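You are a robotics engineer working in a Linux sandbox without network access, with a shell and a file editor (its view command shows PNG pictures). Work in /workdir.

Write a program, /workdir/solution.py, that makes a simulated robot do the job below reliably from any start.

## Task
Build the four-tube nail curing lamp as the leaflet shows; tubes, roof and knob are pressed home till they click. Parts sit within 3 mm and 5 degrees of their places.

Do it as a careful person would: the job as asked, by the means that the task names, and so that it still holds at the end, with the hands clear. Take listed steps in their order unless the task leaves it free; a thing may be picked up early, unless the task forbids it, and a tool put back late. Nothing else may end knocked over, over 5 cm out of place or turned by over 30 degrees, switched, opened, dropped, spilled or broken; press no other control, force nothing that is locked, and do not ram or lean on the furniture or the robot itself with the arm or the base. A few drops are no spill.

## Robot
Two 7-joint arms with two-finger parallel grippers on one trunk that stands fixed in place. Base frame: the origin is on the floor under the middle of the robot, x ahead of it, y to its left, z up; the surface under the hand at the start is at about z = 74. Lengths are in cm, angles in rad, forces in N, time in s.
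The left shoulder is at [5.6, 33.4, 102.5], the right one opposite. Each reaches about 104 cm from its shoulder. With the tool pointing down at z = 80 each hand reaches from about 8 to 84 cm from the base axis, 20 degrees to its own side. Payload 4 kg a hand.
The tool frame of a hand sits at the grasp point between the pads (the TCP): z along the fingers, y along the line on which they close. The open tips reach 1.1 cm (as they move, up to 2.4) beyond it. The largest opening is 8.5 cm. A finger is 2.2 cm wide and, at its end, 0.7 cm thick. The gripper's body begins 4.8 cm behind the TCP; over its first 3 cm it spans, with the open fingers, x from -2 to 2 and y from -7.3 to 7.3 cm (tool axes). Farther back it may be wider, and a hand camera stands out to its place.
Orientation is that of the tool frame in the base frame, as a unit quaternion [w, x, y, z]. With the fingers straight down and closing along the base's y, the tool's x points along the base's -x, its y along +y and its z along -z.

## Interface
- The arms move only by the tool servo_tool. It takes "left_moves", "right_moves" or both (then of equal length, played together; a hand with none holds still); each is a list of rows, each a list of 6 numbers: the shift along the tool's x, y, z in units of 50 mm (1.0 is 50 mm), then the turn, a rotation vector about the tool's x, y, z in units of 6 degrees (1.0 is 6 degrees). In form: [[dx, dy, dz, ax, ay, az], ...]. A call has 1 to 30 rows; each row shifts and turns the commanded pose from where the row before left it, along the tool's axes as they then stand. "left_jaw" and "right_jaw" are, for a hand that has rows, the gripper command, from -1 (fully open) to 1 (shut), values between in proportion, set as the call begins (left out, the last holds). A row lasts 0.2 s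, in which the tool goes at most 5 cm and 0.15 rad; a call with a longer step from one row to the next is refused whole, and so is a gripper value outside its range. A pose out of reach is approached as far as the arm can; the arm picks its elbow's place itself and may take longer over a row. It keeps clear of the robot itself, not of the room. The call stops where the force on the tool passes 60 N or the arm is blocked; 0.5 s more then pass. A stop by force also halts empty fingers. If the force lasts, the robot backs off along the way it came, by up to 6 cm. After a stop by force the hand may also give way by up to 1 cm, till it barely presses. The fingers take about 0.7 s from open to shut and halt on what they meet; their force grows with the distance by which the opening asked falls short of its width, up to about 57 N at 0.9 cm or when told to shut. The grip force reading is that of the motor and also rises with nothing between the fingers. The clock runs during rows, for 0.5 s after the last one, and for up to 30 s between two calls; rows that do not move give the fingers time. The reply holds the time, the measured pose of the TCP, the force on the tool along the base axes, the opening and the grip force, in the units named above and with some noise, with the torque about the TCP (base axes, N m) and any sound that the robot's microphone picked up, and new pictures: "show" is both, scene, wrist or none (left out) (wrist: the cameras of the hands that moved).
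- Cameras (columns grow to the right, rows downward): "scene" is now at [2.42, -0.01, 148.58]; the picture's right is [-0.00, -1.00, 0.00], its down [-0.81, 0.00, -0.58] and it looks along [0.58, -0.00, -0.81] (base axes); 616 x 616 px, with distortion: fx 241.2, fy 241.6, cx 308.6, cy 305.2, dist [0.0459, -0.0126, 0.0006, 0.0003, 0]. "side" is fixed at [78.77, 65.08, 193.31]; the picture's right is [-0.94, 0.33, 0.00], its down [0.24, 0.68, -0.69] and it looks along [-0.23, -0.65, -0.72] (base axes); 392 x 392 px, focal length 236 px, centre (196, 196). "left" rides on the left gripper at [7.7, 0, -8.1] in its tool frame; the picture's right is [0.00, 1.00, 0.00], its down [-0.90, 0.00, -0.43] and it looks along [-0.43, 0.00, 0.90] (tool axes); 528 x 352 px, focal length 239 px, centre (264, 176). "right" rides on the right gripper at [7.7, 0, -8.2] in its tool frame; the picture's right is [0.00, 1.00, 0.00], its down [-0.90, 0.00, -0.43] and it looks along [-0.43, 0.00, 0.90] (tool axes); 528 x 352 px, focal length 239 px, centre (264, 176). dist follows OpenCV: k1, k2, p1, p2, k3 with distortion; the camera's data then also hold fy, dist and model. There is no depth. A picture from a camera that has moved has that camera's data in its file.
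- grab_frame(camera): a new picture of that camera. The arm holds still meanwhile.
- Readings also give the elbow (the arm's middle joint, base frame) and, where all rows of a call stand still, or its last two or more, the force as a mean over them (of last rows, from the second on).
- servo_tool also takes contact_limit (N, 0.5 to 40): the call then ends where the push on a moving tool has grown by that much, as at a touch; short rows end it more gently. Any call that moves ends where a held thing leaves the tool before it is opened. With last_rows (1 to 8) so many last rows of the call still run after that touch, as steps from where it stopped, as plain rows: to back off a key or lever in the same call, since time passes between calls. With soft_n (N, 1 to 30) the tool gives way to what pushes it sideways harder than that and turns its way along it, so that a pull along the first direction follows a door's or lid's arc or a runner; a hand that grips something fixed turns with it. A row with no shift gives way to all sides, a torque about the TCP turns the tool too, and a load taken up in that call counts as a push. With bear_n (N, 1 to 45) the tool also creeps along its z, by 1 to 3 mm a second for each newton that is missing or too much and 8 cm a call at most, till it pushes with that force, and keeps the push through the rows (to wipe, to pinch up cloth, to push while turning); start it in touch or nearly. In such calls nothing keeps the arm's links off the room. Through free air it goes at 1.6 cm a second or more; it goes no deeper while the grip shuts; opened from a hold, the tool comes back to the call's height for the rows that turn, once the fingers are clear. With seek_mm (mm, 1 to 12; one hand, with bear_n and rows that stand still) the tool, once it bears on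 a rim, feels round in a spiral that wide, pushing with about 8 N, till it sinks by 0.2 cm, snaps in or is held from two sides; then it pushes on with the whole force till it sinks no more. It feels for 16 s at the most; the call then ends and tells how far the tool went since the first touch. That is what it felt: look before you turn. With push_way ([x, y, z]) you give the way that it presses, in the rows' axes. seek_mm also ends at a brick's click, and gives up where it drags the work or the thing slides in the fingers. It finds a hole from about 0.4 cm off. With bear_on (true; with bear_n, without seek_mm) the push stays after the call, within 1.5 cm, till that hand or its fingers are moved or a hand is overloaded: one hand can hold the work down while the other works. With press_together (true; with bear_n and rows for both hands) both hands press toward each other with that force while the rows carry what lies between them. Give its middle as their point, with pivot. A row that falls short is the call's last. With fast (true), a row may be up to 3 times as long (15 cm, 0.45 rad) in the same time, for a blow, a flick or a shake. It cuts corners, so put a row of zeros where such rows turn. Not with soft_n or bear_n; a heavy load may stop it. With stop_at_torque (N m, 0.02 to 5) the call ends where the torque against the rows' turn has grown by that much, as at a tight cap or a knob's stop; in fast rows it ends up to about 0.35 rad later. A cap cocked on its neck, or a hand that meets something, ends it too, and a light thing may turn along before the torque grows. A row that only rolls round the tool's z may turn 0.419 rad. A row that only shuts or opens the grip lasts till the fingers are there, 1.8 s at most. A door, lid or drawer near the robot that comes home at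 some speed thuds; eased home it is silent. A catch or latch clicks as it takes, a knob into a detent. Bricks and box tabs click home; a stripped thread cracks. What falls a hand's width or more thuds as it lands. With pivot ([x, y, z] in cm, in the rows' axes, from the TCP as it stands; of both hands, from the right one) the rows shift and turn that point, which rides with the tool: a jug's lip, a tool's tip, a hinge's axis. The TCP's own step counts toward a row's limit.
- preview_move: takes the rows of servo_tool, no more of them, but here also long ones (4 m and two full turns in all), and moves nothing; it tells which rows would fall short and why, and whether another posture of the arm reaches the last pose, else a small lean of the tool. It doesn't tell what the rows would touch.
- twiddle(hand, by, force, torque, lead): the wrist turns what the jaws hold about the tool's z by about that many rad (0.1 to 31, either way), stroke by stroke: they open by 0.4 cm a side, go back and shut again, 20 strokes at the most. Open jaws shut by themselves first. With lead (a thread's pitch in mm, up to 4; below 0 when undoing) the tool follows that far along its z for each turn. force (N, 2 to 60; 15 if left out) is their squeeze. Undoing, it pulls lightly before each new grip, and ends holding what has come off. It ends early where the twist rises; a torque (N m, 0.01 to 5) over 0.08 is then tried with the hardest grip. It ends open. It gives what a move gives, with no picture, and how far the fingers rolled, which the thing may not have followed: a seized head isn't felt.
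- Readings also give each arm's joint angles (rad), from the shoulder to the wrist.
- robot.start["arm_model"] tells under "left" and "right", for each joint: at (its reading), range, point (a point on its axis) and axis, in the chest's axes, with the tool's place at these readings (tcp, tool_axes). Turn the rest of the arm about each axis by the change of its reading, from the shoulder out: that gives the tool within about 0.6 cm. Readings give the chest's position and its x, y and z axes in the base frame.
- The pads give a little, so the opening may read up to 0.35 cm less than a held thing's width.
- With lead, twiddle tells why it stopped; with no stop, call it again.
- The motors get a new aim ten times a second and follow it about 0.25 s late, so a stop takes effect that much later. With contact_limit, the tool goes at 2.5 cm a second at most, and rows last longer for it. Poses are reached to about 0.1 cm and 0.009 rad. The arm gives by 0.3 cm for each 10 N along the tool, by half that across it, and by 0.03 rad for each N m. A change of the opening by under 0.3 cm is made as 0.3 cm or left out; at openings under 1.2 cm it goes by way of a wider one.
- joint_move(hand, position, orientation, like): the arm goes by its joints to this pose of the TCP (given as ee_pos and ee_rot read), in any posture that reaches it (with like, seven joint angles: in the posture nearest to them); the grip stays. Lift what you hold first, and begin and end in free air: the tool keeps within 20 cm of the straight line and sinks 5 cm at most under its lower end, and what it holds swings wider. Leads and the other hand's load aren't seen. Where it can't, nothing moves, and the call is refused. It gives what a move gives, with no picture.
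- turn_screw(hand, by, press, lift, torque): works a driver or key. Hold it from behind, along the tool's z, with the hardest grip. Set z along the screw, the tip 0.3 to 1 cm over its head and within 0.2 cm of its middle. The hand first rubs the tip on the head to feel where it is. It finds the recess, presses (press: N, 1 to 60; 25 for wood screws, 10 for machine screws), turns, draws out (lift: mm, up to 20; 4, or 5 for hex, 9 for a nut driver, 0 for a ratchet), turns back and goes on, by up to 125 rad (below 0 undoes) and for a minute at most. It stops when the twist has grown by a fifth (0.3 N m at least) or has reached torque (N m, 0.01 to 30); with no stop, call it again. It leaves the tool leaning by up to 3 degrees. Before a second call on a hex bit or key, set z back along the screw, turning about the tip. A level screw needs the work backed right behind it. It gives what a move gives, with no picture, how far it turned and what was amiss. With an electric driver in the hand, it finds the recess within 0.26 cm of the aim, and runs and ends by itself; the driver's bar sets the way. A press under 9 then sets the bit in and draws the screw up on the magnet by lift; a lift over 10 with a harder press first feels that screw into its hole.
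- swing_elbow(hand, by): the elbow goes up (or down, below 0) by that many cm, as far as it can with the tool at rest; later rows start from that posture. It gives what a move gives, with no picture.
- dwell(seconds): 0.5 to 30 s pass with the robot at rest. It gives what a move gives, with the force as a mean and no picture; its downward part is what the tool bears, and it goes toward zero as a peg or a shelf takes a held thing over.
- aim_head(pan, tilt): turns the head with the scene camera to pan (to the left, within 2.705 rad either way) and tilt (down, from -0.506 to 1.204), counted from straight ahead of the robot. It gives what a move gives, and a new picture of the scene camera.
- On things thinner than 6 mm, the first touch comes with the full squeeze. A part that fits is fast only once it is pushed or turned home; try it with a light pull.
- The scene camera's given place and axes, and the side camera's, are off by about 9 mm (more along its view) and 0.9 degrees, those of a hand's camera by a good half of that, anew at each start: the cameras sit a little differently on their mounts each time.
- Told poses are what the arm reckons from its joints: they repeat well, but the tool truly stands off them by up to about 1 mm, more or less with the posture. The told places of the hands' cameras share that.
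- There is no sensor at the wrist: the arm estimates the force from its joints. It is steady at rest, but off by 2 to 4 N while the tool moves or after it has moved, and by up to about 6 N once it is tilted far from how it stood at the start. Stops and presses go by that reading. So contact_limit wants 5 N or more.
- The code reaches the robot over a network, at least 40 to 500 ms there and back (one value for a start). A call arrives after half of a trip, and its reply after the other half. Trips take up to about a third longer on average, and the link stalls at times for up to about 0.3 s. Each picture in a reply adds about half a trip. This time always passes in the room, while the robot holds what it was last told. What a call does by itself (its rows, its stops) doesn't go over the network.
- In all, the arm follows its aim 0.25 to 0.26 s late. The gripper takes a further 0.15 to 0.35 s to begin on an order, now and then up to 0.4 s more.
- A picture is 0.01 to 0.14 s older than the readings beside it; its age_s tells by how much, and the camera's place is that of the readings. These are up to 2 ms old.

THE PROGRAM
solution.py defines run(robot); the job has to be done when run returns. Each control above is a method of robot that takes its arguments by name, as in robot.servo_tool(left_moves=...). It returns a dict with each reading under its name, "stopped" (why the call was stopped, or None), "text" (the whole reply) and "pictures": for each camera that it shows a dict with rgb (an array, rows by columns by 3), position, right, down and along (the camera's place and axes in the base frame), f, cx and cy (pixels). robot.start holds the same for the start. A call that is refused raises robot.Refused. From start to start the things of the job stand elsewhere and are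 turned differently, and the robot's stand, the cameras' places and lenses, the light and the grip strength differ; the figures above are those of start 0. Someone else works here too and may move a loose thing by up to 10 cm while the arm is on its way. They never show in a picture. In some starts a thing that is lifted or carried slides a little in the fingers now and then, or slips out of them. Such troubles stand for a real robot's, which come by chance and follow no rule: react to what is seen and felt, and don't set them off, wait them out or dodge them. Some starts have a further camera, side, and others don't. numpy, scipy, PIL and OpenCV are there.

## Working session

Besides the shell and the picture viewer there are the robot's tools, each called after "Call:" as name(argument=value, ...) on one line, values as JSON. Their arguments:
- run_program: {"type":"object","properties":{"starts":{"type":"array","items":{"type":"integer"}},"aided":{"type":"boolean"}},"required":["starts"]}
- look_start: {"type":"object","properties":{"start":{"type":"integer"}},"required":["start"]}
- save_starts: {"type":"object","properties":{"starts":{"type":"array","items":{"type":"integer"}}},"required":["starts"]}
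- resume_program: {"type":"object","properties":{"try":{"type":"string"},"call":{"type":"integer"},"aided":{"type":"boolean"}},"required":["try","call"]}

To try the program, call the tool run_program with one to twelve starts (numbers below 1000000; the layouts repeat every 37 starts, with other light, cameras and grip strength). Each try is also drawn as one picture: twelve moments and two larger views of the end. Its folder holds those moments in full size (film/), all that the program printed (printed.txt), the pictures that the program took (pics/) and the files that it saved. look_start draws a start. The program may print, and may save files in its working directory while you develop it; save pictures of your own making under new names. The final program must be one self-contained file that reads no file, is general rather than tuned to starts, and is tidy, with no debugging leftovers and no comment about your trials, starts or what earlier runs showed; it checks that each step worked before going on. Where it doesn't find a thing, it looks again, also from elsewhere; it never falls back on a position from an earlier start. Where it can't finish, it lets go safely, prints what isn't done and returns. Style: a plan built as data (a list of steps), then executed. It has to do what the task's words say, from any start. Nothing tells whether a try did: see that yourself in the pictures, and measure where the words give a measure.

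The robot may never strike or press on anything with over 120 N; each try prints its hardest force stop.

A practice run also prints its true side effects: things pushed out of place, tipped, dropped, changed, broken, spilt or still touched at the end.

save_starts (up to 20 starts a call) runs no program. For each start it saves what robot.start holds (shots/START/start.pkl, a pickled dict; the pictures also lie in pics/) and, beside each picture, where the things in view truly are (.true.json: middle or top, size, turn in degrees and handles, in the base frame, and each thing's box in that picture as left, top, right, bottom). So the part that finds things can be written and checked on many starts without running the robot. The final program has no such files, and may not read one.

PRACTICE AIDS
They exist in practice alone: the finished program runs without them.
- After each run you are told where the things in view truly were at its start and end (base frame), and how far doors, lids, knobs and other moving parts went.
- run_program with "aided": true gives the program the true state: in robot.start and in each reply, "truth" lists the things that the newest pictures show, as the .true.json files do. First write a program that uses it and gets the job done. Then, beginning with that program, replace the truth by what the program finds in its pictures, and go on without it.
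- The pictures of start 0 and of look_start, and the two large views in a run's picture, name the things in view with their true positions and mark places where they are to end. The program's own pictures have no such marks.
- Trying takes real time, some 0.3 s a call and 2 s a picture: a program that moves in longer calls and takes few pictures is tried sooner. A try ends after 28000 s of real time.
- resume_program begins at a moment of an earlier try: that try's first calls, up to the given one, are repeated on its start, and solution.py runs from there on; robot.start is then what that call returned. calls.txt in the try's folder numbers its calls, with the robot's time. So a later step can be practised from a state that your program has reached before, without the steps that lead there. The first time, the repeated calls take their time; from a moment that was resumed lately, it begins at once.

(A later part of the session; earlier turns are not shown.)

```bash
cd /workdir && ls -la . src dev runs | head -120 && cat src/10_geometry.py src/20_arm.py src/30_hand.py
```

```text
.:
total 84
drwxr-xr-x  8 agent agent  4096 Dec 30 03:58 .
drwxr-xr-x 22 root  root   4096 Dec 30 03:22 ..
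drwxr-xr-x  2 agent agent  4096 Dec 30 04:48 dev
drwxr-xr-x  2 agent agent  4096 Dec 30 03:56 pics
drwxr-xr-x 27 agent agent  4096 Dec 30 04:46 runs
drwxr-xr-x 39 agent agent  4096 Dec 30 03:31 shots
-rw-r--r--  1 agent agent 41048 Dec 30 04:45 solution.py
drwxr-xr-x  2 agent agent  4096 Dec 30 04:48 src
drwxr-xr-x  3 agent agent  4096 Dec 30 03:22 start0
-rw-r--r--  1 agent agent   880 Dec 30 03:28 survey.py
-rw-r--r--  1 agent agent   694 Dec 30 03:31 survey2.py

dev:
total 168
drwxr-xr-x 2 agent agent 4096 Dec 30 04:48 .
drwxr-xr-x 8 agent agent 4096 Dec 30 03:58 ..
-rw-r--r-- 1 agent agent 2633 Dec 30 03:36 ba.py
-rw-r--r-- 1 agent agent  579 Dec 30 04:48 cal_016_start111.pkl
-rw-r--r-- 1 agent agent  579 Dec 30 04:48 cal_016_start114.pkl
-rw-r--r-- 1 agent agent  579 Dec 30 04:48 cal_017_start118.pkl
-rw-r--r-- 1 agent agent  579 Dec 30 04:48 cal_017_start125.pkl
-rw-r--r-- 1 agent agent  579 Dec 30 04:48 cal_017_start133.pkl
-rw-r--r-- 1 agent agent  579 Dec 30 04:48 cal_017_start134.pkl
-rw-r--r-- 1 agent agent  579 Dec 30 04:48 cal_017_start141.pkl
-rw-r--r-- 1 agent agent  579 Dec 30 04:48 cal_017_start145.pkl
-rw-r--r-- 1 agent agent  579 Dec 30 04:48 cal_017_start147.pkl
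-rw-r--r-- 1 agent agent  579 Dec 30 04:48 cal_017_start21.pkl
-rw-r--r-- 1 agent agent  579 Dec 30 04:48 cal_017_start31.pkl
-rw-r--r-- 1 agent agent  579 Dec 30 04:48 cal_017_start9.pkl
-rw-r--r-- 1 agent agent  176 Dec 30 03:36 cal_left.npy
-rw-r--r-- 1 agent agent  176 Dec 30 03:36 cal_right.npy
-rw-r--r-- 1 agent agent 3076 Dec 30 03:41 explib.py
-rw-r--r-- 1 agent agent 1579 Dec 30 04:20 fit_body.py
-rw-r--r-- 1 agent agent 2362 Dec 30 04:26 fit_fingers.py
-rw-r--r-- 1 agent agent 1552 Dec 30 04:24 fit_parts.py
-rw-r--r-- 1 agent agent 3077 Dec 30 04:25 fit_parts2.py
-rw-r--r-- 1 agent agent  815 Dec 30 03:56 layouts.py
-rw-r--r-- 1 agent agent 1200 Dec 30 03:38 leaf.py
-rw-r--r-- 1 agent agent  224 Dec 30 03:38 leafplane.npy
-rw-r--r-- 1 agent agent 3100 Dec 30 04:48 lib.py
-rw-r--r-- 1 agent agent  707 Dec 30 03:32 mont.py
-rw-r--r-- 1 agent agent  256 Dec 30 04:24 mount2_left.npy
-rw-r--r-- 1 agent agent  256 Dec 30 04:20 mount2_right.npy
-rw-r--r-- 1 agent agent 1208 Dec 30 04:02 plan_all.py
-rwxr-xr-x 1 agent agent  163 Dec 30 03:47 pr.sh
-rw-r--r-- 1 agent agent  937 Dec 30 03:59 rec.py
-rw-r--r-- 1 agent agent 1400 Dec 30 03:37 rect.py
-rw-r--r-- 1 agent agent 2968 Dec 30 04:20 shapefit.py
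-rw-r--r-- 1 agent agent 1063 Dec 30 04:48 t_cal.py
-rw-r--r-- 1 agent agent  894 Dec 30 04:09 truth.py
-rw-r--r-- 1 agent agent 1389 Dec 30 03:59 x1.py
-rw-r--r-- 1 agent agent 3197 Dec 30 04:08 x2.py
-rw-r--r-- 1 agent agent 1619 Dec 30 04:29 x3.py
-rw-r--r-- 1 agent agent 3404 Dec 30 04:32 x4.py
-rw-r--r-- 1 agent agent 3059 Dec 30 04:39 x5.py
-rw-r--r-- 1 agent agent  572 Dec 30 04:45 x6.py

runs:
total 108
drwxr-xr-x 27 agent agent 4096 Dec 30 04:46 .
drwxr-xr-x  8 agent agent 4096 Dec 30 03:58 ..
drwxr-xr-x  3 agent agent 4096 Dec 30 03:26 002_start1
drwxr-xr-x  4 agent agent 4096 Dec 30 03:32 004_start2
drwxr-xr-x  4 agent agent 4096 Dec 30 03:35 005_start2
drwxr-xr-x  4 agent agent 4096 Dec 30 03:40 006_start2
drwxr-xr-x  4 agent agent 4096 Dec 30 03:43 007_start2
drwxr-xr-x  4 agent agent 4096 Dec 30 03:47 008_start2
drwxr-xr-x  4 agent agent 4096 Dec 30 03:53 009_start2
drwxr-xr-x  4 agent agent 4096 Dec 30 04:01 010_start2
drwxr-xr-x  4 agent agent 4096 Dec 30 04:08 011_start2
drwxr-xr-x  4 agent agent 4096 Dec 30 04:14 012_start2
drwxr-xr-x  4 agent agent 4096 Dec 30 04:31 013_start4
drwxr-xr-x  4 agent agent 4096 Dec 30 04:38 014_start4
drwxr-xr-x  4 agent agent 4096 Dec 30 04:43 015_start4
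drwxr-xr-x  4 agent agent 4096 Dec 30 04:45 016_start111
drwxr-xr-x  4 agent agent 4096 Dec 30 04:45 016_start114
drwxr-xr-x  4 agent agent 4096 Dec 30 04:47 017_start118
drwxr-xr-x  4 agent agent 4096 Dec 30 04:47 017_start125
drwxr-xr-x  4 agent agent 4096 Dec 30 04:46 017_start133
drwxr-xr-x  4 agent agent 4096 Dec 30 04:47 017_start134
drwxr-xr-x  4 agent agent 4096 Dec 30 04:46 017_start141
drwxr-xr-x  4 agent agent 4096 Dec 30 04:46 017_start145
drwxr-xr-x  4 agent agent 4096 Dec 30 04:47 017_start147
drwxr-xr-x  4 agent agent 4096 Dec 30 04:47 017_start21
drwxr-xr-x  4 agent agent 4096 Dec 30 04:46 017_start31
drwxr-xr-x  4 agent agent 4096 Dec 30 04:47 017_start9

src:
total 72
drwxr-xr-x 2 agent agent 4096 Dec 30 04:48 .
drwxr-xr-x 8 agent agent 4096 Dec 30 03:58 ..
-rw-r--r-- 1 agent agent 1895 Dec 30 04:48 10_geometry.py
-rw-r--r-- 1 agent agent 5940 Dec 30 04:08 20_arm.py
-rw-r--r-- 1 agent agent 4096 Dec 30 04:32 30_hand.py
-rw-r--r-- 1 agent agent 3663 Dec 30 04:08 40_parts.py
-rw-r--r-- 1 agent agent 6400 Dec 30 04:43 42_shapes.py
-rw-r--r-- 1 agent agent 7563 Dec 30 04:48 44_fit.py
-rw-r--r-- 1 agent agent 4806 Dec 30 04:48 46_find.py
-rw-r--r-- 1 agent agent 2663 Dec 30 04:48 48_calibrate.py
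-rw-r--r-- 1 agent agent 5432 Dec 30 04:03 50_choose.py
-rw-r--r-- 1 agent agent 4357 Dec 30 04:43 60_travel.py
"""Build the four-tube nail curing lamp: pan, tubes, walls, roof, knob.

Lengths are in cm and poses are 4x4 matrices in the robot's base frame.
"""
import itertools
from dataclasses import dataclass
from functools import cached_property

import cv2
import numpy as np
from scipy.spatial.transform import Rotation


class Trouble(Exception):
    """A step did not work out."""


# ---------------------------------------------------------------- geometry

UP = np.array([0.0, 0.0, 1.0])


def pose(rotation=np.eye(3), position=(0, 0, 0)):
    T = np.eye(4)
    T[:3, :3], T[:3, 3] = rotation, position
    return T


def shift(x, y, z):
    return pose(position=(x, y, z))


def turn(axis, degrees):
    return pose(Rotation.from_euler(axis, degrees, degrees=True).as_matrix())


def nudge(step):
    """Pose from a shift and a rotation vector."""
    return pose(cv2.Rodrigues(np.array(step[3:], float))[0], step[:3])


def inverse(T):
    return pose(T[:3, :3].T, -T[:3, :3].T @ T[:3, 3])


def apply(T, points):
    return np.asarray(points, float) @ T[:3, :3].T + T[:3, 3]


def moved(T, by):
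    return pose(T[:3, :3], T[:3, 3] + by)


def raised(T, by):
    return moved(T, by * UP)


def difference(A, B):
    """Shift and rotation vector from one pose to another, along the first one's axes."""
    D = inverse(A) @ B
    return np.r_[D[:3, 3], Rotation.from_matrix(D[:3, :3]).as_rotvec()]


def between(A, B, share):
    return A @ nudge(share * difference(A, B))


def apart(A, B):
    """Distance and angle (degrees) between two poses."""
    step = difference(A, B)
    return np.linalg.norm(step[:3]), np.degrees(np.linalg.norm(step[3:]))


def heading(vector):
    return np.degrees(np.arctan2(vector[1], vector[0]))


def tilt(T):
    return np.degrees(np.arccos(np.clip(T[2, 2], -1, 1)))


def unit(v):
    return v / np.maximum(np.linalg.norm(v, axis=-1, keepdims=True), 1e-9)


# ---------------------------------------------------------------- the arms

FULL_GAP = 8.53
SWIVELS = np.radians(np.arange(-40, 81, 10))


def finger_reach(gap):
    """How far the fingertips stand beyond the TCP at this opening."""
    return np.sqrt(5.7 ** 2 - (gap / 2 - 0.7) ** 2) - 3.347


def hand_balls(gap):
    """Balls (x, y, z, radius) in the tool frame that cover gripper and camera."""
    half, tip = gap / 2, finger_reach(gap)
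    finger = [(0, half + 0.5, tip - 1.2, 1.2), (0, half + 0.7, tip - 3.2, 1.4),
              (0, half + 1.2, tip - 5.4, 2.0), (0, 0.5 * half + 3.6, -6.3, 2.0)]
    mirrored = [(x, -y, z, r) for x, y, z, r in finger]
    return np.array(finger + mirrored + [
        (0, 0, -9.5, 4.3), (0, 0, -14, 4.6), (0, 0, -19, 4.7), (0, 0, -25, 4.8),
        (7.9, 1.2, -9.8, 2.4), (7.9, -1.2, -9.8, 2.4), (5.5, 0, -12.5, 2.5)])


def placed_balls(T, balls):
    return np.c_[apply(T, balls[:, :3]), balls[:, 3]]


def clearance(balls, others):
    """Least gap between two sets of balls; the first may be a stack of sets."""
    gaps = np.linalg.norm(balls[..., :, None, :3] - others[:, :3], axis=-1)
    return (gaps - balls[..., :, None, 3] - others[:, 3]).min(axis=(-1, -2))


def zyz(R):
    """Euler angles about z, y, z of a stack of rotations, the middle one positive."""
    return np.stack([np.arctan2(R[:, 1, 2], R[:, 0, 2]), np.arccos(np.clip(R[:, 2, 2], -1, 1)),
                     np.arctan2(R[:, 2, 1], -R[:, 2, 0])], axis=1)


class Arm:
    """An arm as a ball shoulder, a hinge elbow and a ball wrist."""

    def __init__(self, model, chest):
        T, points, axes = np.eye(4), [], []
        for at, point, axis in zip(model["at"], np.array(model["point"]), np.array(model["axis"])):
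            points.append(apply(T, point))
            axes.append(T[:3, :3] @ axis)
            R = cv2.Rodrigues(-at * unit(axis))[0]
            T = T @ pose(R, point - R @ point)
        tool = T @ pose(np.array(model["tool_axes"]).T, model["tcp"])
        self.sign = np.sign(np.sum(axes, axis=1))
        self.range = np.array(model["range"])
        self.shoulder = chest + (*points[0][:2], points[1][2])
        self.upper = points[3][2] - points[1][2]
        self.fore = points[5][2] - points[3][2]
        self.palm = tool[2, 3] - points[5][2]
        self.flange = np.round(tool[:3, :3])

    def forward(self, q):
        """Elbow, wrist and tool pose at these joint angles."""
        a = q * self.sign
        upper = Rotation.from_euler("ZYZ", a[:3]).as_matrix()
        fore = upper @ Rotation.from_euler("Y", a[3]).as_matrix()
        R = fore @ Rotation.from_euler("ZYZ", a[4:]).as_matrix() @ self.flange
        elbow = self.shoulder + self.upper * upper[:, 2]
        wrist = elbow + self.fore * fore[:, 2]
        return elbow, wrist, pose(R, wrist + self.palm * R[:, 2])

    def link_balls(self, elbow, wrist):
        steps = np.linspace(0, 1, 6)[:, None]
        elbow, wrist = elbow[..., None, :], wrist[..., None, :]
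        centres = np.concatenate([self.shoulder + steps[2:] * (elbow - self.shoulder),
                                  elbow + steps[1:] * (wrist - elbow)], axis=-2)
        return np.concatenate([centres, np.full(centres.shape[:-1] + (1,), 6.0)], axis=-1)

    def eased(self, T):
        """The pose drawn in towards the shoulder until the arm has some stretch left."""
        out = T[:3, 3] - self.palm * T[:3, 2] - self.shoulder
        allowed = np.sqrt(max((self.upper + self.fore - 2.5) ** 2 - out[2] ** 2, 0))
        out[2] = 0
        return moved(T, -unit(out) * np.clip(np.linalg.norm(out) - allowed, 0, 14))

    def postures(self, T):
        """For each elbow swivel: joint angles, how awkward they are, and the links' balls."""
        wrist = T[:3, 3] - self.palm * T[:3, 2]
        span = np.linalg.norm(wrist - self.shoulder)
        slack = self.upper + self.fore - span
        if slack < 0.3 or span < 26:
            return None
        along = (wrist - self.shoulder) / span
        left = unit(np.cross(UP, along))
        foot = (self.upper ** 2 - self.fore ** 2 + span ** 2) / (2 * span)
        ring = (np.cos(SWIVELS)[:, None] * np.cross(along, left)
                + np.sin(SWIVELS)[:, None] * left * np.sign(self.shoulder[1]))
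        elbow = self.shoulder + foot * along + np.sqrt(self.upper ** 2 - foot ** 2) * ring
        z1, z2 = unit(elbow - self.shoulder), unit(wrist - elbow)
        hinge = unit(np.cross(z1, z2))
        upper = np.stack([np.cross(hinge, z1), hinge, z1], axis=2)
        fore = np.stack([np.cross(hinge, z2), hinge, z2], axis=2)
        q = self.sign * np.c_[zyz(upper), np.arccos(np.sum(z1 * z2, axis=1)),
                              zyz(fore.transpose(0, 2, 1) @ T[:3, :3] @ self.flange.T)]
        room = np.minimum(q - self.range[:, 0], self.range[:, 1] - q)
        room = np.minimum(np.delete(room, 3, axis=1).min(axis=1), np.abs(q[:, 5]) - 0.1)
        room = np.minimum(room, self.range[3, 1] + 0.1 - q[:, 3])
        cost = (0.6 * (SWIVELS - 0.35) ** 2 + 30 * np.maximum(0.35 - room, 0) ** 2
                + 0.25 * max(3 - slack, 0) ** 2 + np.where(room < 0.08, np.inf, 0))
        return q, cost, self.link_balls(elbow, wrist)

    def posture_for(self, poses, others=None):
        """Cost and joint angles of the easiest posture for a short path of tool poses."""
        options = [self.postures(T) for T in poses]
        if any(option is None for option in options):
            return np.inf, None
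        cost = np.max([option[1] for option in options], axis=0)
        for (q0, _, _), (q1, _, _) in zip(options, options[1:]):
            cost[np.abs(q1 - q0).max(axis=1) > 2] = np.inf
        if others is not None:
            gap = np.min([clearance(option[2], others) for option in options], axis=0)
            cost += 0.05 * np.maximum(8 - gap, 0) ** 2 + np.where(gap < 1.5, np.inf, 0)
        best = np.argmin(cost)
        return cost[best], options[0][0][best]



class Hand:
    """One arm with its gripper and camera. Both hands share one dict of readings."""

    def __init__(self, robot, name, readings):
        self.robot, self.name, self.readings = robot, name, readings
        self.arm = Arm(robot.start["arm_model"][name], np.array(robot.start["chest position"]))
        self.side = np.sign(self.arm.shoulder[1])
        self.other = None
        self.aim = self.tool  # the commanded pose, from which the next rows count
        picture = robot.start["pictures"][name]
        axes = np.array([picture["right"], picture["down"], picture["along"]]).T
        self.told_mount = inverse(self.tool) @ pose(Rotation.from_matrix(axes).as_matrix(), picture["position"])
        self.mount = self.told_mount
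        self.balance = np.ones(3, np.float32)

    @property
    def tool(self):
        w, x, y, z = self.readings[self.name + "_ee_rot"]
        return pose(Rotation.from_quat([x, y, z, w]).as_matrix(), self.readings[self.name + "_ee_pos"])

    @property
    def gap(self):
        return self.readings[self.name + "_finger_gap"]

    @property
    def force(self):
        return np.array(self.readings[self.name + "_ft_force"])

    @property
    def joints(self):
        return np.array(self.readings[self.name + "_joint angles"])

    def balls(self):
        elbow, wrist, _ = self.arm.forward(self.joints)
        return np.r_[self.arm.link_balls(elbow, wrist), placed_balls(self.tool, hand_balls(self.gap))]

    def follow(self, poses, gap=None, **options):
        """Send one row for each of up to 30 tool poses."""
        chain = [self.aim, *poses]
        steps = [difference(A, B) for A, B in zip(chain, poses)]
        rows = [[*(step[:3] / 5).tolist(), *(np.degrees(step[3:]) / 6).tolist()] for step in steps]
        if gap is not None:
            options[self.name + "_jaw"] = float(np.clip(1 - 2 * gap / FULL_GAP, -1, 1))
        reply = self.robot.servo_tool(**{self.name + "_moves": rows}, **options)
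        self.readings.update(reply)
        self.aim = chain[-1]
        if reply["stopped"]:
            line = [between(A, B, share) for A, B in zip(chain, poses) for share in np.linspace(0, 1, 11)]
            self.aim = min(line, key=lambda T: np.linalg.norm(difference(T, self.tool) * (1, 1, 1, 10, 10, 10)))
        return reply

    def move(self, target, stride=4.0, rest=0, **options):
        """Go straight to a tool pose, by rows of at most `stride`."""
        distance, angle = apart(self.aim, target)
        count = int(np.clip(np.ceil(max(distance / stride, angle / 7)), 1, 30 - rest))
        path = [between(self.aim, target, (row + 1) / count) for row in range(count)]
        return self.follow(path + [target] * rest, **options)

    def move_by(self, way, **options):
        return self.move(moved(self.aim, way), **options)

    def rest(self, rows=3, **options):
        return self.follow([self.aim] * rows, **options)

    def press(self, way, force, rows=4, **options):
        """Bear along a way in the base frame; returns how far the tool went along it."""
        before = self.tool[:3, 3]
        reply = self.rest(rows, bear_n=force, push_way=(self.aim[:3, :3].T @ way).tolist(), **options)
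        self.aim = moved(self.aim, self.tool[:3, 3] - before)
        return reply

    def reset_aim(self):
        """In free air: give up an aim that the arm plainly does not stand at."""
        distance, angle = apart(self.aim, self.tool)
        if distance > 0.2 or angle > 0.7:
            self.aim = self.tool

    def swing(self, target, joints):
        x, y, z, w = Rotation.from_matrix(target[:3, :3]).as_quat().tolist()
        reply = self.robot.joint_move(hand=self.name, position=target[:3, 3].tolist(),
                                      orientation=[w, x, y, z], like=joints.tolist())
        self.readings.update(reply)
        self.aim = self.tool if reply["stopped"] else target
        return reply

    def look(self, **options):
        picture = self.rest(1, show="wrist", **options)["pictures"][self.name]
        return View(self, picture, self.tool, self.gap)
```

```bash
cd /workdir && cat src/40_parts.py src/42_shapes.py src/44_fit.py
```

```text
# ---------------------------------------------------------------- the lamp and its parts
# The body's frame lies under the middle of its base plate, y towards the socket housing.
# Every part's frame is parallel to it once the part is in its place.

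FLOOR, HOUSING_FACE, HOUSING_BACK, HOUSING_TOP = 1.1, 5.0, 10.5, 9.2
SHAFT = (7.0, 7.75)

# Opposite corners of each part's bounding box.
BOUNDS = {"pan": ((-9.5, -6.7, 0), (9.5, 6.7, 1.6)), "tube": ((-1.6, -7.75, -1), (1.6, 7.75, 1)),
          "wall": ((-0.2, -7.25, 0), (0.2, 7.25, 7.7)), "roof": ((-11.9, -6.95, 0), (11.9, 6.95, 2.8)),
          "knob": ((-1.1, -1.1, 0), (1.1, 1.1, 1.6))}


def part_balls(kind):
    low, high = np.array(BOUNDS[kind])
    axes = [np.linspace(a, b, 2 + int((b - a) / 5)) for a, b in zip(low, high)]
    return np.array([(*point, 0.1) for point in itertools.product(*axes)])


@dataclass
class Grip:
    """A way to hold a part: the tool's pose in the part's frame."""
    tool: np.ndarray
    width: float
    opening: float
    cost: float
    twist: float = 0.0  # degrees by which the jaws may stand askew while they take the part


def grip(spot, facing, lean, width, opening, cost=0.0, twist=0.0):
    """Fingertips reach down to `spot`; the camera stands towards `facing`, and the wrist leans that way."""
    lift = 1.1 * abs(np.sin(np.radians(lean)))
    tool = (raised(shift(*spot), lift) @ turn("z", facing) @ turn("y", lean) @ turn("x", 180)
            @ shift(0, 0, -finger_reach(width)))
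    return Grip(tool, width, opening, cost + 0.1 * twist ** 2, twist)


GRIPS = {
    "pan": [grip((0, -6.5, 0.45), facing, lean, 0.4, 2.6, (lean / 10) ** 2)
            for facing in (0, 180) for lean in (-15, 0, 15)],
    "tube": [grip((0, 5.1, -0.8), -90, lean, 3.2, 4.3, ((lean - 20) / 12) ** 2)
             for lean in (5, 10, 15, 20, 25, 30, 35)],
    "wall": [grip((0, 0, 5.6), facing, lean, 0.4, 2.2, (lean / 20) ** 2, twist)
             for facing in (90, -90) for lean in (-30, -20, -10, 0, 10, 20, 25)
             for twist in (0, -3, 3, -6, 6, -8, 8)],
    "roof": [grip((0, 0, 1.4), facing, lean, 1.4, 4.0, (lean / 10) ** 2, twist)
             for facing in (0, 180) for lean in (-20, -10, 0, 10, 20) for twist in (0, -4, 4)]
            + [grip((0, 0, 1.4), facing, lean, 7.0, FULL_GAP, 2 + (lean / 10) ** 2)
               for facing in (90, -90) for lean in (-20, -10, 0, 10, 20)],
    "knob": [grip((0, 0, 0.25), facing, lean, 2.2, 4.5, (lean / 14) ** 2 + 0.3 * (lean < 0))
             for facing in range(0, 360, 15) for lean in (-25, -15, 0, 10, 20, 25, 30)],
}

# Turns about the upright that leave a part looking the same.
SYMMETRY = {"pan": (0,), "tube": (0,), "wall": (0, 180), "roof": (0, 180), "knob": range(0, 360, 15)}

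# From above its place a part comes down to this point (body frame, from its place) and then goes straight in.
LEAD_IN = {"pan": (0, -0.6, 2.5), "tube": (0, -2.3, 0), "wall": (0, 0, 2.0),
           "roof": (0, -0.1, 2.0), "knob": (0, 0, 2.0)}
RISE = {"pan": 9, "tube": 8, "wall": 9, "roof": 3, "knob": 3}


@dataclass
class Step:
    name: str
    kind: str
    seat: np.ndarray


PLAN = [
    Step("mirror pan", "pan", shift(0, -1.7, FLOOR)),
    Step("lower left tube", "tube", shift(-8.1, -1.55, 5.2)),
    Step("lower right tube", "tube", shift(8.1, -1.55, 5.2)),
    Step("upper left tube", "tube", shift(-2.7, -1.55, 7.2)),
    Step("upper right tube", "tube", shift(2.7, -1.55, 7.2)),
    Step("left wall", "wall", shift(-11.2, -2.6, FLOOR)),
    Step("right wall", "wall", shift(11.2, -2.6, FLOOR)),
    Step("roof", "roof", shift(0, -2.1, 8.0)),
    Step("timer knob", "knob", shift(*SHAFT, HOUSING_TOP)),
]


# ---------------------------------------------------------------- outlines of the things
# An edge runs from a to b between two faces. Its cue names what sets the inner side apart.

ANY, DARK, PINK, PURPLE, GOLD = range(5)


def edge(a, b, normal, other, cue, radius=0.0, outward=None):
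    outward = np.add(normal, other) if outward is None else outward
    return [(np.array(a, float), np.array(b, float), normal, other, outward, cue, radius)]


def block(low, high, cue, radius=0.0, without=()):
    """Edges of a box, apart from those of the faces named in `without`, such as "-z"."""
    edges, bounds = [], np.array([low, high], float)
    for along in range(3):
        i, j = (along + 1) % 3, (along + 2) % 3
        for si, sj in itertools.product((0, 1), repeat=2):
            if {"-+"[si] + "xyz"[i], "-+"[sj] + "xyz"[j]} & set(without):
                continue
            ends = bounds + np.eye(3)[along] * [[radius], [-radius]]
            ends[:, i], ends[:, j] = bounds[si, i], bounds[sj, j]
            edges += edge(*ends, np.eye(3)[i] * (2 * si - 1), np.eye(3)[j] * (2 * sj - 1), cue, radius)
    return edges


def patch(centre, half_a, half_b, cue):
    """Edges of a flat mark that faces towards half_a x half_b."""
    centre, half_a, half_b = np.array([centre, half_a, half_b], float)
    normal = unit(np.cross(half_a, half_b))
    return [e for out, along in ((half_a, half_b), (-half_a, half_b), (half_b, half_a), (-half_b, half_a))
            for e in edge(centre + out - along, centre + out + along, normal, normal, cue, outward=out)]


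def rod(a, b, radius, cue):
    """The two contours of a cylinder."""
    none = np.zeros(3)
    return edge(a, b, none, none, cue, radius) + edge(b, a, none, none, cue, radius)


def rim(z, radius, facing, cue):
    angles = np.linspace(0, 2 * np.pi, 25)
    ring = np.c_[np.cos(angles), np.sin(angles), np.zeros(25)]
    return [e for a, b in zip(ring, ring[1:])
            for e in edge(radius * a + z * UP, radius * b + z * UP, facing * UP, unit(a + b), cue)]


class Shape:
    """Points along a thing's edges, and the boxes with which it hides what lies behind it."""

    def __init__(self, edges, boxes=(), spacing=0.5):
        rows = []
        for index, (a, b, normal, other, outward, cue, radius) in enumerate(edges):
            count = max(1, int(np.linalg.norm(b - a) / spacing))
            for share in (np.arange(count) + 0.5) / count:
                rows.append([*(a + share * (b - a)), *unit(b - a), *normal, *other, *outward, cue, radius, index])
        rows = np.array(rows)
        self.point, self.tangent, self.normal, self.other, self.outward = np.split(rows[:, :15], 5, axis=1)
        self.cue, self.radius, self.index = rows[:, 15].astype(int), rows[:, 16], rows[:, 17].astype(int)
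        self.boxes = np.array(boxes, float).reshape(-1, 2, 3)


def both_sides(low, high):
    return [(low, high), ((-high[0], *low[1:]), (-low[0], *high[1:]))]


def body_shape():
    plate = ((-12.2, -10.5, 0), (12.2, 10.5, 0.9))
    housing = ((-12.2, HOUSING_FACE, FLOOR), (12.2, HOUSING_BACK, HOUSING_TOP))
    tracks = both_sides((10.65, -10.25, FLOOR), (11.77, HOUSING_FACE, 2.3))
    edges = block(*plate, ANY, without=["-z"]) + block(*housing, ANY, 0.3, ["-z"])
    for track in tracks:
        edges += block(*track, ANY, without=["-z", "+y"])
    for x in (-11.2, 11.2):
        edges += patch((x, -2.6, 2.3), (0.235, 0, 0), (0, 7.3, 0), DARK)
    for step in PLAN:
        if step.kind == "tube":
            edges += patch((step.seat[0, 3], HOUSING_FACE, step.seat[2, 3]), (1.35, 0, 0), (0, 0, 0.45), DARK)
    edges += rod((*SHAFT, HOUSING_TOP), (*SHAFT, HOUSING_TOP + 1), 0.3, DARK)
    return Shape(edges, [plate, housing] + tracks, 0.6)


def pan_shape():
    plate, lip = ((-9.52, -6.3, 0), (9.52, 6.72, 0.22)), ((-9.45, -6.71, 0), (9.45, -6.31, 1.55))
    return Shape(block(*plate, ANY, without=["-z", "-y"]) + block(*lip, PINK), [plate, lip])


def tube_shape():
    base, post = ((-1.55, 3.85, -0.9), (1.55, 6.53, 0.9)), ((-0.57, 6.53, -0.36), (0.57, 7.75, 0.36))
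    glass = ((-1.1, -7.6, -0.4), (1.1, 3.85, 0.4))
    edges = block(*base, PURPLE, 0.08) + block(*post, PURPLE, without=["-y"])
    for x in (-0.71, 0.71):
        edges += rod((x, -7.2, 0), (x, 3.7, 0), 0.59, ANY)
    return Shape(edges, [base, post, glass], 0.35)


def wall_shape():
    sheet = ((-0.19, -7.21, 0), (0.19, 7.21, 7.66))
    edges = block(*sheet, PINK, without=["-z"])
    for x in (-0.22, 0.22):
        face = (np.sign(x), 0, 0)
        edges += edge((x, -6.59, 7), (x, 6.59, 7), face, face, PINK, outward=-UP)
        for y in (-6.59, 6.59):
            edges += edge((x, y, 1.5), (x, y, 7), face, face, PINK, outward=(0, -y, 0))
    return Shape(edges, [sheet], 0.35)


def roof_shape():
    sheet, handle = ((-11.89, -6.95, 0.9), (11.89, 6.95, 1.17)), ((-3.45, -0.68, 1.17), (3.45, 0.68, 2.72))
    return Shape(block(*sheet, PINK, without=["-z"]) + block(*handle, ANY, without=["-z"]), [sheet, handle])


def knob_shape():
    edges = rod((0, 0, 0.1), (0, 0, 1.5), 1.14, GOLD) + rim(1.57, 1.08, 1, GOLD) + rim(0.05, 1.1, -1, GOLD)
    return Shape(edges, spacing=0.2)


# Outline of a fully open finger as the hand's camera sees it, in the tool frame.
FINGER_OUTLINE = [
    [(-1.1, 4.27, -2.6), (-1.1, 4.27, 0.4)], [(-0.9, 4.27, 1.08), (0.9, 4.27, 1.08)],
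    [(1.1, 4.33, 0.76), (1.1, 4.9, 0.76)], [(1.1, 4.9, 0.65), (1.1, 4.9, 0.1)],
    [(0.7, 5.59, -1.5), (0.7, 5.6, -2.5)]]


def finger_shape():
    edges, eye = [], np.array([7.7, 0, -8.1])
    for side in (1, -1):
        for a, b in np.array(FINGER_OUTLINE) * (1, side, 1):
            edges += edge(a, b, eye - a, a - eye, DARK, outward=side * np.cross(eye - a, b - a))
    return Shape(edges, spacing=0.14)


def finger_boxes(gap):
    half, tip = gap / 2, finger_reach(gap)
    boxes = [((-1.2, half - 0.02, tip - 3.8), (1.2, half + 0.8, tip)),
             ((-1.2, half + 0.7, tip - 3.8), (1.2, half + 1.6, tip - 0.8)),
             ((-2.1, half + 0.1, -9), (2.1, half + 5, tip - 3.5)),
             ((-2.1, 0, -9), (2.1, half + 0.1, tip - 5.2))]
    return np.array(boxes + [((low[0], -high[1], low[2]), (high[0], -low[1], high[2])) for low, high in boxes])


SHAPES = {"body": body_shape(), "pan": pan_shape(), "tube": tube_shape(), "wall": wall_shape(),
          "roof": roof_shape(), "knob": knob_shape(), "fingers": finger_shape()}


# ---------------------------------------------------------------- fitting outlines to pictures

class View:
    """A picture from a hand's camera, with the tool pose at which it was taken."""

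    def __init__(self, hand, picture, tool, gap):
        self.hand, self.tool, self.gap = hand, tool, gap
        self.raw = picture["rgb"].astype(np.float32)
        self.focal = picture["f"]
        self.centre = np.array([picture["cx"], picture["cy"]]) - 0.5

    @property
    def camera(self):
        return self.tool @ self.hand.mount

    def pixels(self, seen):
        """Pixel positions of points given in the camera's frame."""
        return seen[..., :2] / np.maximum(seen[..., 2:], 0.5) * self.focal + self.centre

    def inside(self, pixels, margin=3):
        return np.all((pixels > margin) & (pixels < np.array(self.raw.shape[1::-1]) - 1 - margin), axis=-1)

    def colours(self, pixels):
        """White-balanced colours at a two-dimensional array of pixel positions."""
        found = cv2.remap(self.raw, pixels.astype(np.float32), None, cv2.INTER_LINEAR, borderMode=cv2.BORDER_REPLICATE)
        return found * self.hand.balance

    @cached_property
    def classes(self):
        return colour_classes(self)

    def from_above(self, points):
        """The colour classes at a grid of points in the room."""
        seen = apply(inverse(self.camera), points)
        return np.dstack([cv2.remap(self.classes[..., first:first + 3].copy(), self.pixels(seen).astype(np.float32),
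                                    None, cv2.INTER_LINEAR) for first in (0, 3)]) * (seen[..., 2:] > 1)


def cue_levels(rgb):
    """For each cue, a level that is higher on the thing than round it."""
    r, g, b = np.moveaxis(np.log(rgb + 12), -1, 0)
    return np.stack([0 * r, -g, np.minimum(r - g, 2 * (b - g) + 0.2), np.minimum(b - g, 4 * (r - g) + 0.2), r - b])


def hidden(eye, points, boxes):
    """Which points are screened from the eye by any of the boxes."""
    if not len(boxes):
        return np.zeros(len(points), bool)
    ray = points - eye
    ray[np.abs(ray) < 1e-9] = 1e-9
    a, b = (boxes[:, 0, None] + 0.02 - eye) / ray, (boxes[:, 1, None] - 0.02 - eye) / ray
    enter, leave = np.minimum(a, b).max(axis=-1), np.maximum(a, b).min(axis=-1)
    return ((enter < leave) & (leave > 0) & (enter < 1 - 0.12 / np.linalg.norm(ray, axis=-1))).any(axis=0)


def visible_outline(shape, T, view, screens):
    """The edge points that a view should show: position, tangent, outward way, cue, sample number."""
    eye = apply(inverse(T), view.camera[:3, 3])
    sight = unit(eye - shape.point)
    facing = np.stack([np.sum(shape.normal * sight, axis=1), np.sum(shape.other * sight, axis=1)])
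    is_rod = ~shape.normal.any(axis=1)
    crease = (facing.min(axis=0) > 0.02) & np.any(shape.normal != shape.other, axis=1)
    across = unit(np.cross(shape.tangent, sight))
    across *= np.where(np.sum(across * shape.outward, axis=1) < 0, -1, 1)[:, None]
    bulge = np.where(crease[:, None], unit(shape.outward), across)
    point = shape.point + shape.radius[:, None] * (bulge - shape.normal - shape.other)
    keep = np.flatnonzero(is_rod | (facing.max(axis=0) > 0.02))
    keep = keep[view.inside(view.pixels(apply(inverse(view.camera) @ T, point[keep])))]
    keep = keep[~hidden(eye, (shape.point + shape.radius[:, None] * across * is_rod[:, None])[keep], shape.boxes)]
    for frame, boxes in screens:
        keep = keep[~hidden(apply(inverse(frame) @ T, eye), apply(inverse(frame) @ T, point[keep]), boxes)]
    return point[keep], shape.tangent[keep], across[keep], np.where(crease, ANY, shape.cue)[keep], keep


def seek_edges(view, to_camera, outline, spread):
    """Look across each edge point for the edge: offsets in pixels, weights, and the offsets' derivatives."""
    point, tangent, across, cue, _ = outline
    seen = apply(to_camera, point)
    pixel = view.pixels(seen)
    along = unit(view.pixels(apply(to_camera, point + 0.05 * tangent)) - pixel)
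    normal = along[:, ::-1] * (1, -1)
    normal *= np.sign(np.sum(normal * (view.pixels(apply(to_camera, point + 0.05 * across)) - pixel), axis=1))[:, None]
    steps = np.arange(-np.ceil(2.2 * spread) - 3, np.ceil(2.2 * spread) + 3.1)
    line = pixel[:, None] + steps[:, None] * normal[:, None]
    profile = sum(view.colours(line + side * along[:, None]) for side in (-1.2, 0, 1.2)) / 3
    slope = np.linalg.norm(profile[:, 2:] - profile[:, :-2], axis=-1) / 3.5
    before, strength, after = slope[:, :-2], slope[:, 1:-1], slope[:, 2:]
    level = cue_levels(profile)[cue, np.arange(len(cue))]
    fits = (cue[:, None] == ANY) | (level[:, :-4] + level[:, 1:-3] - level[:, 3:-1] - level[:, 4:] > 0.04)
    peak = (strength >= before) & (strength > after) & (strength > 1.8) & fits
    offset = steps[2:-2] + 0.5 * (after - before) / np.maximum(2 * strength - before - after, 1e-3)
    weight = peak * strength / (strength + 6)
    pick = np.arange(len(cue)), np.argmax(weight * np.exp(-0.5 * (steps[2:-2] / spread) ** 2), axis=1)
    gradient = np.c_[normal, -np.sum(normal * seen[:, :2], axis=1) / seen[:, 2]] * view.focal / seen[:, 2:]
    by_camera = -np.c_[gradient, np.cross(seen, gradient)]
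    gradient = gradient @ to_camera[:3, :3]
    return np.where(peak[pick], offset[pick], 99), weight[pick], np.c_[gradient, np.cross(point, gradient)], by_camera


def leeway(*values):
    """Standard deviations of a pose: three in cm, then three in degrees."""
    return np.r_[values[:3], np.radians(values[3:])] + 1e-6


@dataclass
class Fit:
    pose: np.ndarray
    support: float  # share of the expected edge points that were found
    count: int
    doubt: np.ndarray  # standard deviations of the pose


PIXEL_NOISE = 1.2  # generous, as the errors along one edge go together


def edge_equations(shape, T, view, screens, spread):
    """Weighted edge offsets of one view with their derivatives by the thing's and the camera's pose."""
    if shape is not SHAPES["fingers"]:
        screens = [*screens, (view.tool, finger_boxes(view.gap))]
    outline = visible_outline(shape, T, view, screens)
    if not len(outline[0]):
        return np.zeros(0), np.zeros((0, 6)), np.zeros((0, 6)), np.zeros(0)
    offset, weight, by_thing, by_camera = seek_edges(view, inverse(view.camera) @ T, outline, spread)
    root = np.sqrt(weight / (1 + (offset / (0.6 * spread)) ** 2) ** 2) / PIXEL_NOISE
    found = np.minimum(2.5 * weight, 1) * np.exp(-0.5 * (offset / 0.9) ** 2)
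    return offset * root, by_thing * root[:, None], by_camera * root[:, None], found


def narrowing(spread):
    return np.r_[np.geomspace(spread, 1.2, 7), 1.2, 1.2]


def fit(shape, guess, views, sigma, screens=(), spread=5.0, pivot=np.eye(4)):
    """Refine a pose until the thing's edges lie on those in the pictures.

    `sigma` ties it to the guess, along the axes of `pivot` (a frame that rides on the thing)."""
    R, t = pivot[:3, :3], pivot[:3, 3]
    to_pivot = np.block([[R, np.cross(t, R.T).T], [np.zeros((3, 3)), R]])
    T = guess
    for spread in narrowing(spread):
        parts = [edge_equations(shape, T, view, screens, spread) for view in views]
        offset, J, _, found = (np.concatenate(column) for column in zip(*parts))
        J = J @ to_pivot
        information = J.T @ J + np.diag(sigma ** -2)
        step = np.linalg.solve(information, J.T @ offset - difference(guess @ pivot, T @ pivot) / sigma ** 2)
        T = T @ pivot @ nudge(step) @ inverse(pivot)
    return Fit(T, found.sum() / max(len(found), 12), len(found), np.sqrt(np.diag(np.linalg.inv(information))))
```

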